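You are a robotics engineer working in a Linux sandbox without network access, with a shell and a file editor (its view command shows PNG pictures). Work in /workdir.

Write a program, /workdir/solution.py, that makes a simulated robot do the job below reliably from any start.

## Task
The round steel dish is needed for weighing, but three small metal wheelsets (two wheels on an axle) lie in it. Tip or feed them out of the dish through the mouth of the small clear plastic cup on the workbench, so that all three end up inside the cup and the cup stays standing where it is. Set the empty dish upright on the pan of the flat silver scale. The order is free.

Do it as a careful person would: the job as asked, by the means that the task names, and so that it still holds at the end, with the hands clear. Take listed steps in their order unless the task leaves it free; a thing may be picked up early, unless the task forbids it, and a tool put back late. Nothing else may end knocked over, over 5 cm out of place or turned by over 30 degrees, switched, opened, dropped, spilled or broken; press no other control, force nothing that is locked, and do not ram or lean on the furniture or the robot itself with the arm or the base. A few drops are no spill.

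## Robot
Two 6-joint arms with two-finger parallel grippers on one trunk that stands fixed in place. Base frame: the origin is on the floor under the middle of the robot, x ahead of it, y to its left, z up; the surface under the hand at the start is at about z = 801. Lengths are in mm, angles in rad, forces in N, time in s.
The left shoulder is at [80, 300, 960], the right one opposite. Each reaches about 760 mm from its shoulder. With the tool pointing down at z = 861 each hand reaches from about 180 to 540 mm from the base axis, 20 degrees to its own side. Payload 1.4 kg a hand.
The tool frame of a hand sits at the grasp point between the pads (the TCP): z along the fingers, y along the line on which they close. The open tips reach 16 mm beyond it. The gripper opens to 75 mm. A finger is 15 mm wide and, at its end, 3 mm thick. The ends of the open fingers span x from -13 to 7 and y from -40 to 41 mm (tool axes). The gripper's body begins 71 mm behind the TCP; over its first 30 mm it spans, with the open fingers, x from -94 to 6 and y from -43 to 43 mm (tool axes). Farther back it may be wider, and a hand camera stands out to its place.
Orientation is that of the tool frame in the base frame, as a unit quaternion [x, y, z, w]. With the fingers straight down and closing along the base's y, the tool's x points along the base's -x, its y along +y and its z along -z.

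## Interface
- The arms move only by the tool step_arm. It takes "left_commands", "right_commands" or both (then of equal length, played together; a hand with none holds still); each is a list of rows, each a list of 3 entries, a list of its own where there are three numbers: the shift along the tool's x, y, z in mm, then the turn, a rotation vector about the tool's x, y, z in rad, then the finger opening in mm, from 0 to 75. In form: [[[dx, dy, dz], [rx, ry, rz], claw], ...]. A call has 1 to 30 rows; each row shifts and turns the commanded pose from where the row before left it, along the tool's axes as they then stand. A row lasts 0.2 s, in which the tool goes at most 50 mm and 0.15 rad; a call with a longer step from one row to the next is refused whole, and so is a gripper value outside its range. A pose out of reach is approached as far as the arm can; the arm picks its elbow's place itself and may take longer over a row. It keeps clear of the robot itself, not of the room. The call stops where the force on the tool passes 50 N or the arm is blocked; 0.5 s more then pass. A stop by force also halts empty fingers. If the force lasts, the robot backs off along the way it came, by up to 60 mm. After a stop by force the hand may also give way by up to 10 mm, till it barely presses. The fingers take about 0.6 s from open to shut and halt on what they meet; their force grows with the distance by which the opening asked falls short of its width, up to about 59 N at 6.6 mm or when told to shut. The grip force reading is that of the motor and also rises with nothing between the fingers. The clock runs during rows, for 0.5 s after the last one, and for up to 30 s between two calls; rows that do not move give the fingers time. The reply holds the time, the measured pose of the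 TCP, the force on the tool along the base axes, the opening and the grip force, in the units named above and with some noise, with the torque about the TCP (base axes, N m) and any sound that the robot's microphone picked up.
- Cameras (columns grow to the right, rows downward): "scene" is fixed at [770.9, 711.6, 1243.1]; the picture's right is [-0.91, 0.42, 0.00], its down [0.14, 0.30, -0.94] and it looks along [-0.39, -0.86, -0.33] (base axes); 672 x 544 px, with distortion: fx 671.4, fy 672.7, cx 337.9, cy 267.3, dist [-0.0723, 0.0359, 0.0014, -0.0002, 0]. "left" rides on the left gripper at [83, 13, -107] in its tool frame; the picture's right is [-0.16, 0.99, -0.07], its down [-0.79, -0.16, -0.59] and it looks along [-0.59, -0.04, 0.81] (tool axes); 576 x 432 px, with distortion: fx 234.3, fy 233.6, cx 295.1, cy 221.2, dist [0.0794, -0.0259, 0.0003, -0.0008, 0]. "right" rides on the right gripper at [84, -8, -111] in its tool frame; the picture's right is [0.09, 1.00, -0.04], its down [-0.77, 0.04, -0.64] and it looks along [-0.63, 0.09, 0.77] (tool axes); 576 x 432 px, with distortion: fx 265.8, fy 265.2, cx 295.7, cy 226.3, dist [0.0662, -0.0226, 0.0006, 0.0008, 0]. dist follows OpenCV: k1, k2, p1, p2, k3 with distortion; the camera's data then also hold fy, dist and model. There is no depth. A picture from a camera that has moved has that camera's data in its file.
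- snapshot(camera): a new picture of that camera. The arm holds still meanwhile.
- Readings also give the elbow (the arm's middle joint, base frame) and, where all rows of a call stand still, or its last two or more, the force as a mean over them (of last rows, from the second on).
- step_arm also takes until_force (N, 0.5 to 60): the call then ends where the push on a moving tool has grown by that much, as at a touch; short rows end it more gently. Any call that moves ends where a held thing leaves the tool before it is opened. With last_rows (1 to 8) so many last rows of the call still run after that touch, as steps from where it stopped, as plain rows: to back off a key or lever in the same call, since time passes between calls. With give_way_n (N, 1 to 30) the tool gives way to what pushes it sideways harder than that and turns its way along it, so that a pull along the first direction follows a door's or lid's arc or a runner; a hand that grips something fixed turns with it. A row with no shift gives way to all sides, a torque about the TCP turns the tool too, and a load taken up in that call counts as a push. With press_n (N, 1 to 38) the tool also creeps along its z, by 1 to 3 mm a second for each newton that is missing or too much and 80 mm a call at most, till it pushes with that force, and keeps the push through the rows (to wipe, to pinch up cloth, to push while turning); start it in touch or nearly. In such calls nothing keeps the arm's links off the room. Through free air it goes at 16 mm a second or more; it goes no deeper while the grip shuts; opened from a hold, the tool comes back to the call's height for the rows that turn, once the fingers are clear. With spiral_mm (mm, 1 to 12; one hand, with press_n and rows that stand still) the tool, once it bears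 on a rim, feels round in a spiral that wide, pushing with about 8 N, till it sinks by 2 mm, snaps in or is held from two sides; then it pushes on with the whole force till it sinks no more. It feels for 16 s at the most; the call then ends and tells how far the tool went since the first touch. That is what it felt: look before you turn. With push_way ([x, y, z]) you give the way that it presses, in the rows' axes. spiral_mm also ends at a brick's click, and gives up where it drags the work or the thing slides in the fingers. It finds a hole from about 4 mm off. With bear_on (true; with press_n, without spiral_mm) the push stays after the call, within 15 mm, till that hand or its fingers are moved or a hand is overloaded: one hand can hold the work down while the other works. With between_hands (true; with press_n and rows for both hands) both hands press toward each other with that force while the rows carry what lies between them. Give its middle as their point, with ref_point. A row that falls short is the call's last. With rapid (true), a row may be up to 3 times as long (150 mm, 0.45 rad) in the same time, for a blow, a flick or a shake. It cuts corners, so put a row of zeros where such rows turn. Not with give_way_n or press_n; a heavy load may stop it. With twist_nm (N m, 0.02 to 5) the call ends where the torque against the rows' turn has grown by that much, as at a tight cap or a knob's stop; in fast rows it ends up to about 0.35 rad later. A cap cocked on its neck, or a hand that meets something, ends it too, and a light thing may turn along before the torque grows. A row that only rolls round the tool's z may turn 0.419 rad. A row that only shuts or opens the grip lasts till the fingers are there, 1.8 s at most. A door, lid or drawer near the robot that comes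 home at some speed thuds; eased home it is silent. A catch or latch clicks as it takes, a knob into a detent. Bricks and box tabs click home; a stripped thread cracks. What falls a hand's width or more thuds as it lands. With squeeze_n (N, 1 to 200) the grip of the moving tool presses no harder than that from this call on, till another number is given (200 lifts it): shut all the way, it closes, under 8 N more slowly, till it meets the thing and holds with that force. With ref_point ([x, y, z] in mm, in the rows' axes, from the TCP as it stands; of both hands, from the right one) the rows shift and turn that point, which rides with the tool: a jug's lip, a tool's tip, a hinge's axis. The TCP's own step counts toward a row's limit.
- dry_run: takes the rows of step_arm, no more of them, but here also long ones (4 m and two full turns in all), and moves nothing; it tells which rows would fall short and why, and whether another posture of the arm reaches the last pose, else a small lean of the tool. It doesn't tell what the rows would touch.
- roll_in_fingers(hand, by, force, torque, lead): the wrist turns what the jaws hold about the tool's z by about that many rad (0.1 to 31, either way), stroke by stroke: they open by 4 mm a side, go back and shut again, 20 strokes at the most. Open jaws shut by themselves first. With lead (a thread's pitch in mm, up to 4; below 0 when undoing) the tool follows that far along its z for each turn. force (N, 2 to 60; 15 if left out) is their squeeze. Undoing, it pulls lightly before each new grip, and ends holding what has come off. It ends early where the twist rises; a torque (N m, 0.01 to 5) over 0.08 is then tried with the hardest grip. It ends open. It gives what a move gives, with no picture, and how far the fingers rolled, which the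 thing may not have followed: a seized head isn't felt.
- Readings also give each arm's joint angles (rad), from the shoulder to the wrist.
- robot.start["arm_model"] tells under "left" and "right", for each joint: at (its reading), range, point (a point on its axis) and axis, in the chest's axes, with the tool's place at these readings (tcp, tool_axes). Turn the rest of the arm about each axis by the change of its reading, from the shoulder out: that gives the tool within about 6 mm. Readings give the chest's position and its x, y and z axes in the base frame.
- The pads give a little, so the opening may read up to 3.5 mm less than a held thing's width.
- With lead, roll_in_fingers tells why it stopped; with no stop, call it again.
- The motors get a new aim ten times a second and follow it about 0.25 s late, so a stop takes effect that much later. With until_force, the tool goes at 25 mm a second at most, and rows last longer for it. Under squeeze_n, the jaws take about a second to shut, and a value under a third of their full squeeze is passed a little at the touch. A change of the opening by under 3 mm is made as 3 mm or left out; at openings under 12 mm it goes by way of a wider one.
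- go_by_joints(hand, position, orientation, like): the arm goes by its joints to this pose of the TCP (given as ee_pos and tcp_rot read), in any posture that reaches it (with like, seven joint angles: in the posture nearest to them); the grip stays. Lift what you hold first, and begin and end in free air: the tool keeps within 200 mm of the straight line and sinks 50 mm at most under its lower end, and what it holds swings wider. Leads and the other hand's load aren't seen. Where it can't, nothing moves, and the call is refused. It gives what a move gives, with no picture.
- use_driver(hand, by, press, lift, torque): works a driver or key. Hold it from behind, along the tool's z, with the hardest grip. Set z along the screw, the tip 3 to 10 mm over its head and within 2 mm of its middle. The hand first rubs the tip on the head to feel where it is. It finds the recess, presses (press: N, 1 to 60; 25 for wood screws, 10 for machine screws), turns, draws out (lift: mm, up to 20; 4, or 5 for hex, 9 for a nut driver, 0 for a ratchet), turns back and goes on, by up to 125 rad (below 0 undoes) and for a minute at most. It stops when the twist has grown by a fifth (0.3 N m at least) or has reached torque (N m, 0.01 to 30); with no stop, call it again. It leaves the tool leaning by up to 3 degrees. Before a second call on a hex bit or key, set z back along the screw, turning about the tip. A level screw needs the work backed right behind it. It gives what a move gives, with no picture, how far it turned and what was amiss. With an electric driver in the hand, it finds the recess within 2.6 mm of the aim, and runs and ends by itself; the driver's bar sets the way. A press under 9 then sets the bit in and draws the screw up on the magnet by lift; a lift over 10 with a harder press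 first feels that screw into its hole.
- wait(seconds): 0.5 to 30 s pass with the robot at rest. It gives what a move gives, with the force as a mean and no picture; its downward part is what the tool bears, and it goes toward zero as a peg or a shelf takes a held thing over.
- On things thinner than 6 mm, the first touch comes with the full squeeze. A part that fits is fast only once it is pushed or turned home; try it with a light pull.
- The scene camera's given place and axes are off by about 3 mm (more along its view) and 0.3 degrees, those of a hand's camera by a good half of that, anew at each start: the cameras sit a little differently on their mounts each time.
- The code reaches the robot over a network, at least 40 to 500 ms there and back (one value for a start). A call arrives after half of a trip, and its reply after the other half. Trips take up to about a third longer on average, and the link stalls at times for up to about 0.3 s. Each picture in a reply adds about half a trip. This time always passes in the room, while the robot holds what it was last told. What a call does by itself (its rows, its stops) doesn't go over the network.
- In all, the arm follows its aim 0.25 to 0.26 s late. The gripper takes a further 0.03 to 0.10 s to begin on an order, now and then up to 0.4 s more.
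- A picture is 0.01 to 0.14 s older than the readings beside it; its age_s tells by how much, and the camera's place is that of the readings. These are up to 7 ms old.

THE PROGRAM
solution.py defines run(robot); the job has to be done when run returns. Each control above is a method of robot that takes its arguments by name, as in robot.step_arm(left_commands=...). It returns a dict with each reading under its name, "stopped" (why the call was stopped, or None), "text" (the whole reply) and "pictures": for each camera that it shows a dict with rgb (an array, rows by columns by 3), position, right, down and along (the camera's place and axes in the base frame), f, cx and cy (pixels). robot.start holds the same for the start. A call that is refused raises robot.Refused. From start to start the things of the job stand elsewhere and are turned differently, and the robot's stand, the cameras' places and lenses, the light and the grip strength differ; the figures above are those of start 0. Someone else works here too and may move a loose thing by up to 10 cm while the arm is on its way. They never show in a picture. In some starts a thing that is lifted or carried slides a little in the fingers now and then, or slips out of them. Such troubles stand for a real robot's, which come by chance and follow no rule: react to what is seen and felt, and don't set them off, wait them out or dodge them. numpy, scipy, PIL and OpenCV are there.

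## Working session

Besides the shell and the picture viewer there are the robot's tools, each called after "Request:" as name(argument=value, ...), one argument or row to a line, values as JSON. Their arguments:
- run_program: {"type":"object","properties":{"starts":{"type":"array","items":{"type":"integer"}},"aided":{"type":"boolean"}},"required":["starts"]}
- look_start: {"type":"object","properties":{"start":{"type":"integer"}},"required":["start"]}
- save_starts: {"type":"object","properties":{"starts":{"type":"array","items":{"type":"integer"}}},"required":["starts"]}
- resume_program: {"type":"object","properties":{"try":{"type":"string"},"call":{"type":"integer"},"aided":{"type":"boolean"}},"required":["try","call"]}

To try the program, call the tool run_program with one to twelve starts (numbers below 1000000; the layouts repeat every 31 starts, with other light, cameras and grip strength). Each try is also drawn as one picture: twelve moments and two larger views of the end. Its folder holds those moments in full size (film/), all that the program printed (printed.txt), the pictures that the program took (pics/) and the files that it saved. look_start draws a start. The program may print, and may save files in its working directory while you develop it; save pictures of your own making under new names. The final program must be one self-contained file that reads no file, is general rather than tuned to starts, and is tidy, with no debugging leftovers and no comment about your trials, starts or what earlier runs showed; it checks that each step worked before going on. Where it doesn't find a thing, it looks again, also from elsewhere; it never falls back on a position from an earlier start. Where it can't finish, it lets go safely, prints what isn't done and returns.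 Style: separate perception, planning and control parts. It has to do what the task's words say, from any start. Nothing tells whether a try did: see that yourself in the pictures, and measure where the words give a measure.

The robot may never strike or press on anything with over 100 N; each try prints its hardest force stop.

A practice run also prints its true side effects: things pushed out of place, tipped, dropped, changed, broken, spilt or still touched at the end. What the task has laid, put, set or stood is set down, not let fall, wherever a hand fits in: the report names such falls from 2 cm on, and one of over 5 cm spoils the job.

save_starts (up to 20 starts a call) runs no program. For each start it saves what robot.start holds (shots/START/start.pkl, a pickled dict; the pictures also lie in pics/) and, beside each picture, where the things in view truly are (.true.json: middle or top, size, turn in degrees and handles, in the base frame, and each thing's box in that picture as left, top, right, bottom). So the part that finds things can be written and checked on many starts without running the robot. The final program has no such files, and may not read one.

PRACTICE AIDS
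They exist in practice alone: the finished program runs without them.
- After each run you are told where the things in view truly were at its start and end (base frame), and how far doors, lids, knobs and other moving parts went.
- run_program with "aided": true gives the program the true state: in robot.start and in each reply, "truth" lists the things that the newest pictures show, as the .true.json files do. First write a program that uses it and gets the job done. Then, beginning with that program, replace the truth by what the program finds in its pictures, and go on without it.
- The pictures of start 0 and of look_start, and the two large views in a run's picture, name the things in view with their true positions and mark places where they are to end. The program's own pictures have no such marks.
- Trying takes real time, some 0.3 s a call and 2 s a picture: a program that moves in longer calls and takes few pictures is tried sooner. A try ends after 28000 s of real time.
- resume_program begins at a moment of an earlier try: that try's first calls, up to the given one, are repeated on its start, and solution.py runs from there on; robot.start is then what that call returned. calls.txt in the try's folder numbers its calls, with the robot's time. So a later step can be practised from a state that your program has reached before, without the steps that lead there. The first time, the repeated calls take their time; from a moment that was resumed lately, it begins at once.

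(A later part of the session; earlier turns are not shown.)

View /tmp/a.png

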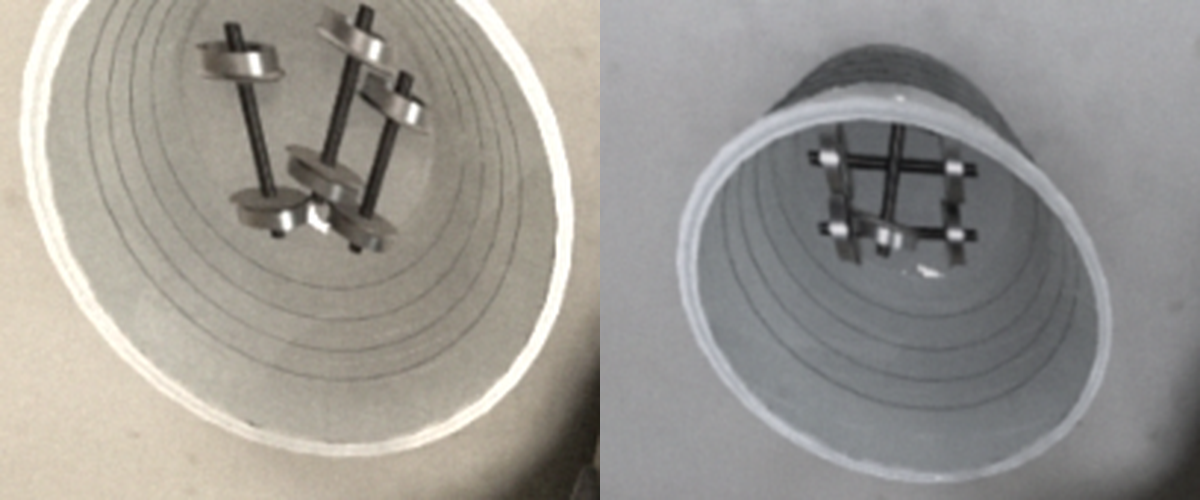

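View /tmp/b.png

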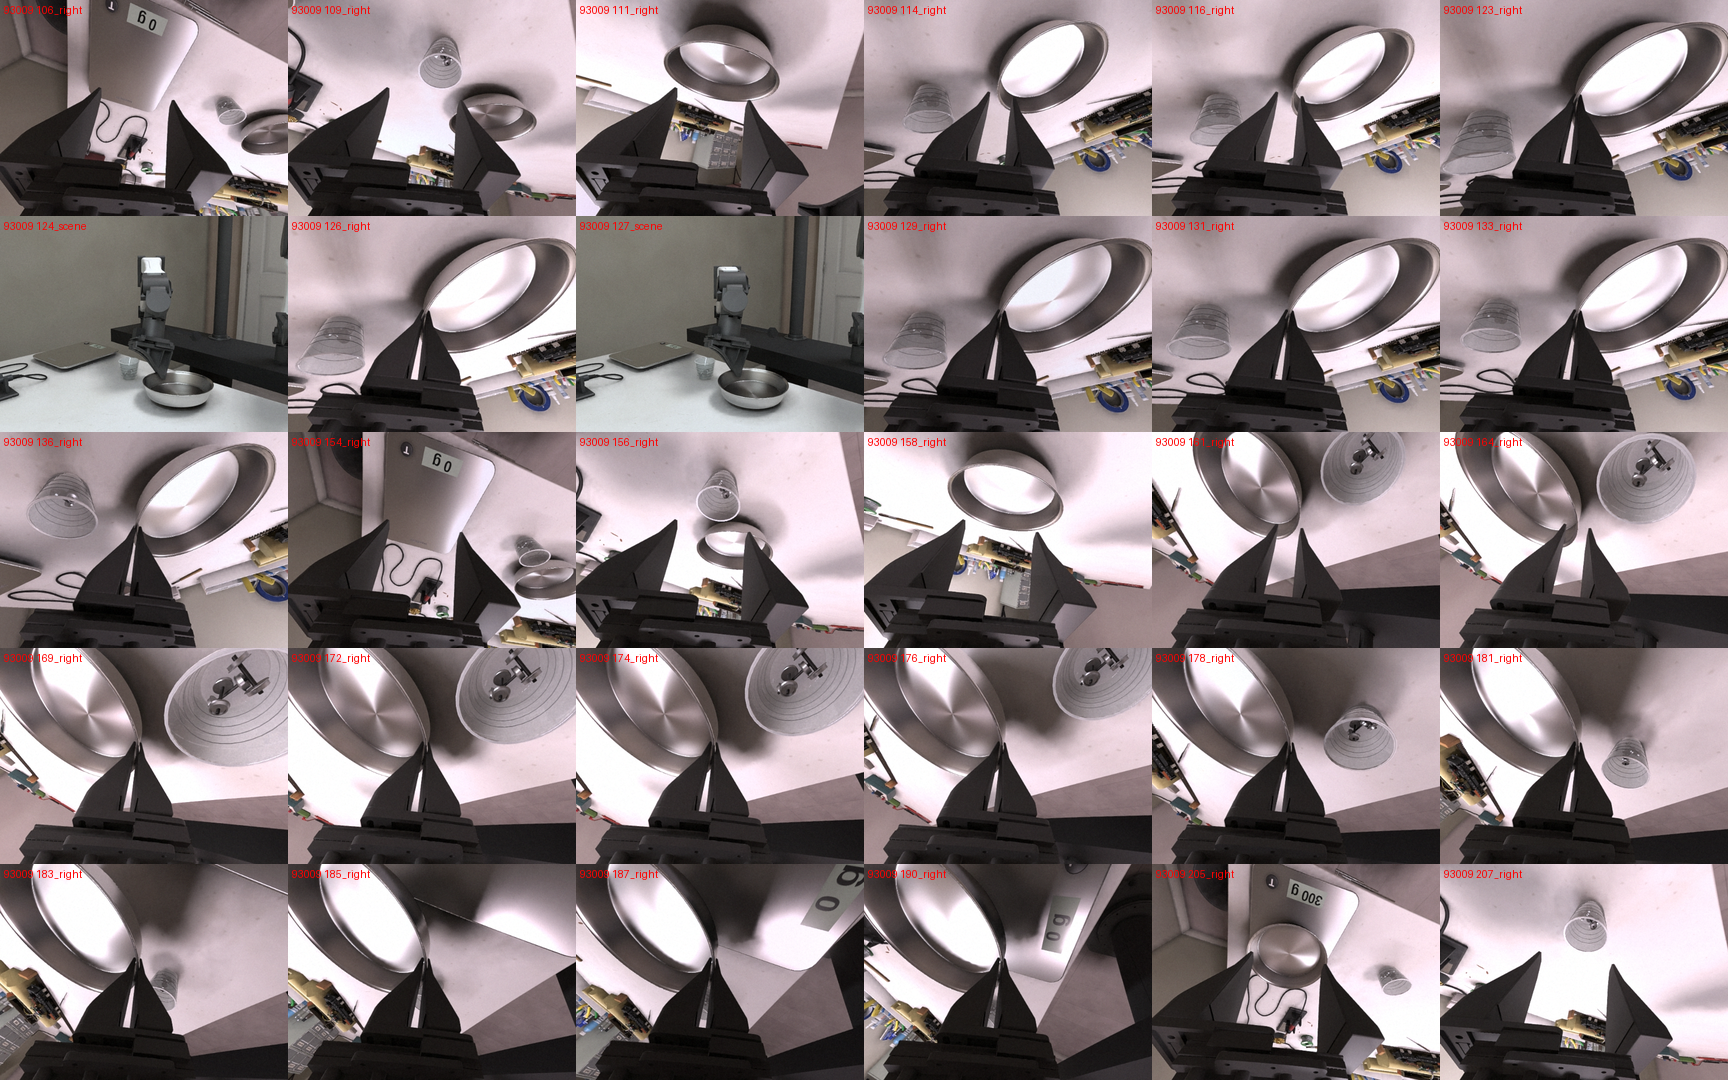

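View /tmp/c.png

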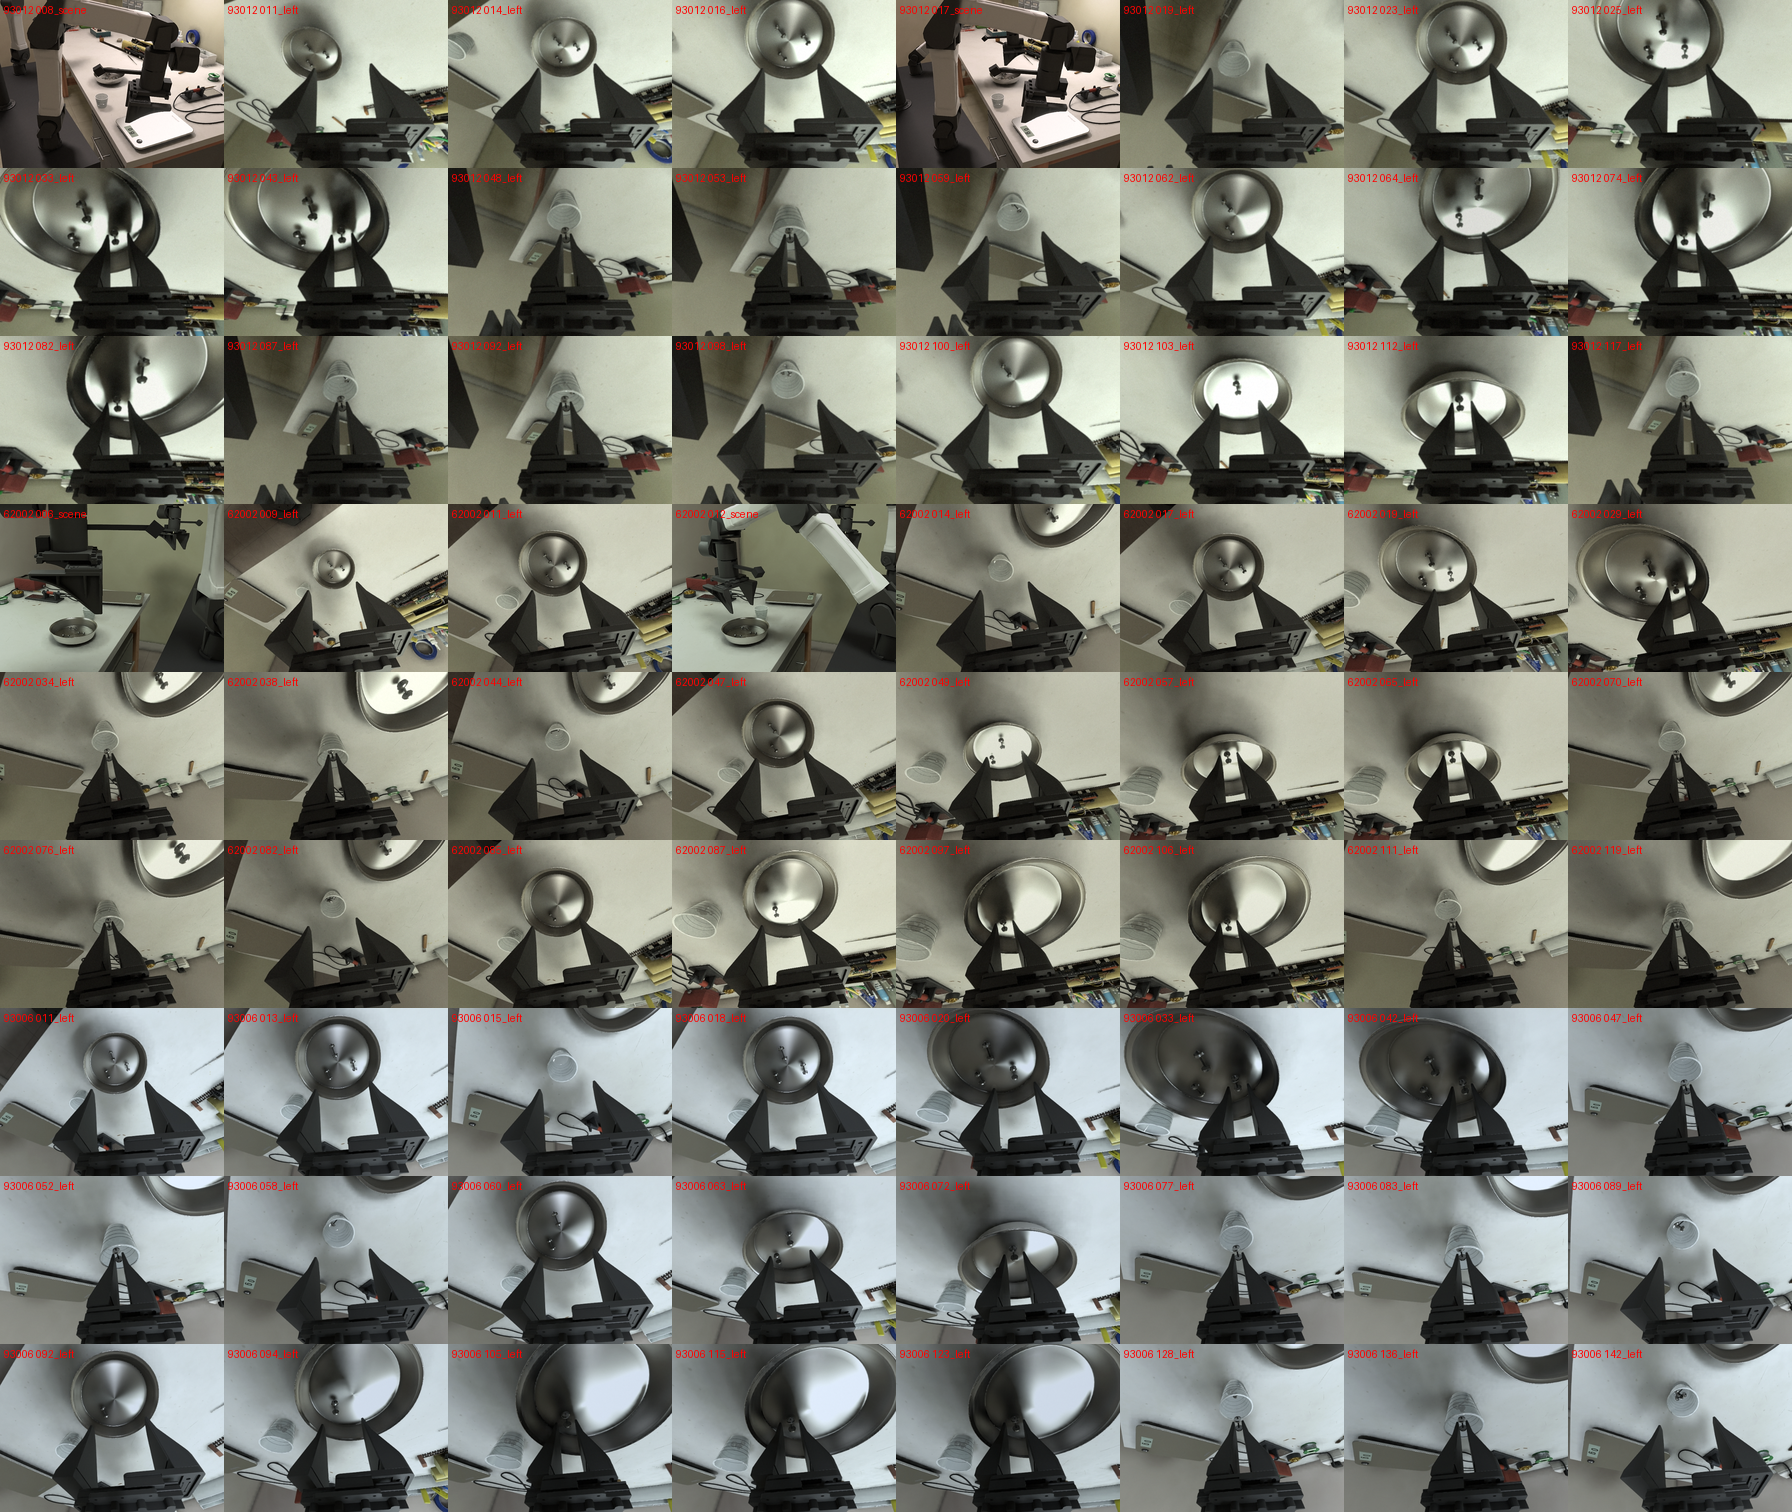

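```bash
cd /workdir && md5sum solution.py && cat src/p[0-9].py | md5sum && grep -n -E "^(import|from) |print\(" solution.py
```

```text
1ffb364a316e718ddad2ab47d88e0082  solution.py
1ffb364a316e718ddad2ab47d88e0082  -
8:from contextlib import suppress
9:from copy import copy
10:from dataclasses import dataclass, replace
11:from functools import cached_property
12:from itertools import chain, product
13:from operator import itemgetter
15:import cv2
16:import numpy as np
17:from scipy.ndimage import gaussian_filter1d
18:from scipy.spatial.transform import Rotation
1316:        print(f"Stopped: {trouble}.")
1320:        print(f"Not done: {feeder.COUNT - feeder.fed} of the wheelsets are not known to be in the cup.")
1322:        print("Not done: the dish does not stand on the scale's pan.")
1324:        print(f"Not done: the cup stands {carrier.cup_shift:.0f} mm from where it stood.")
```

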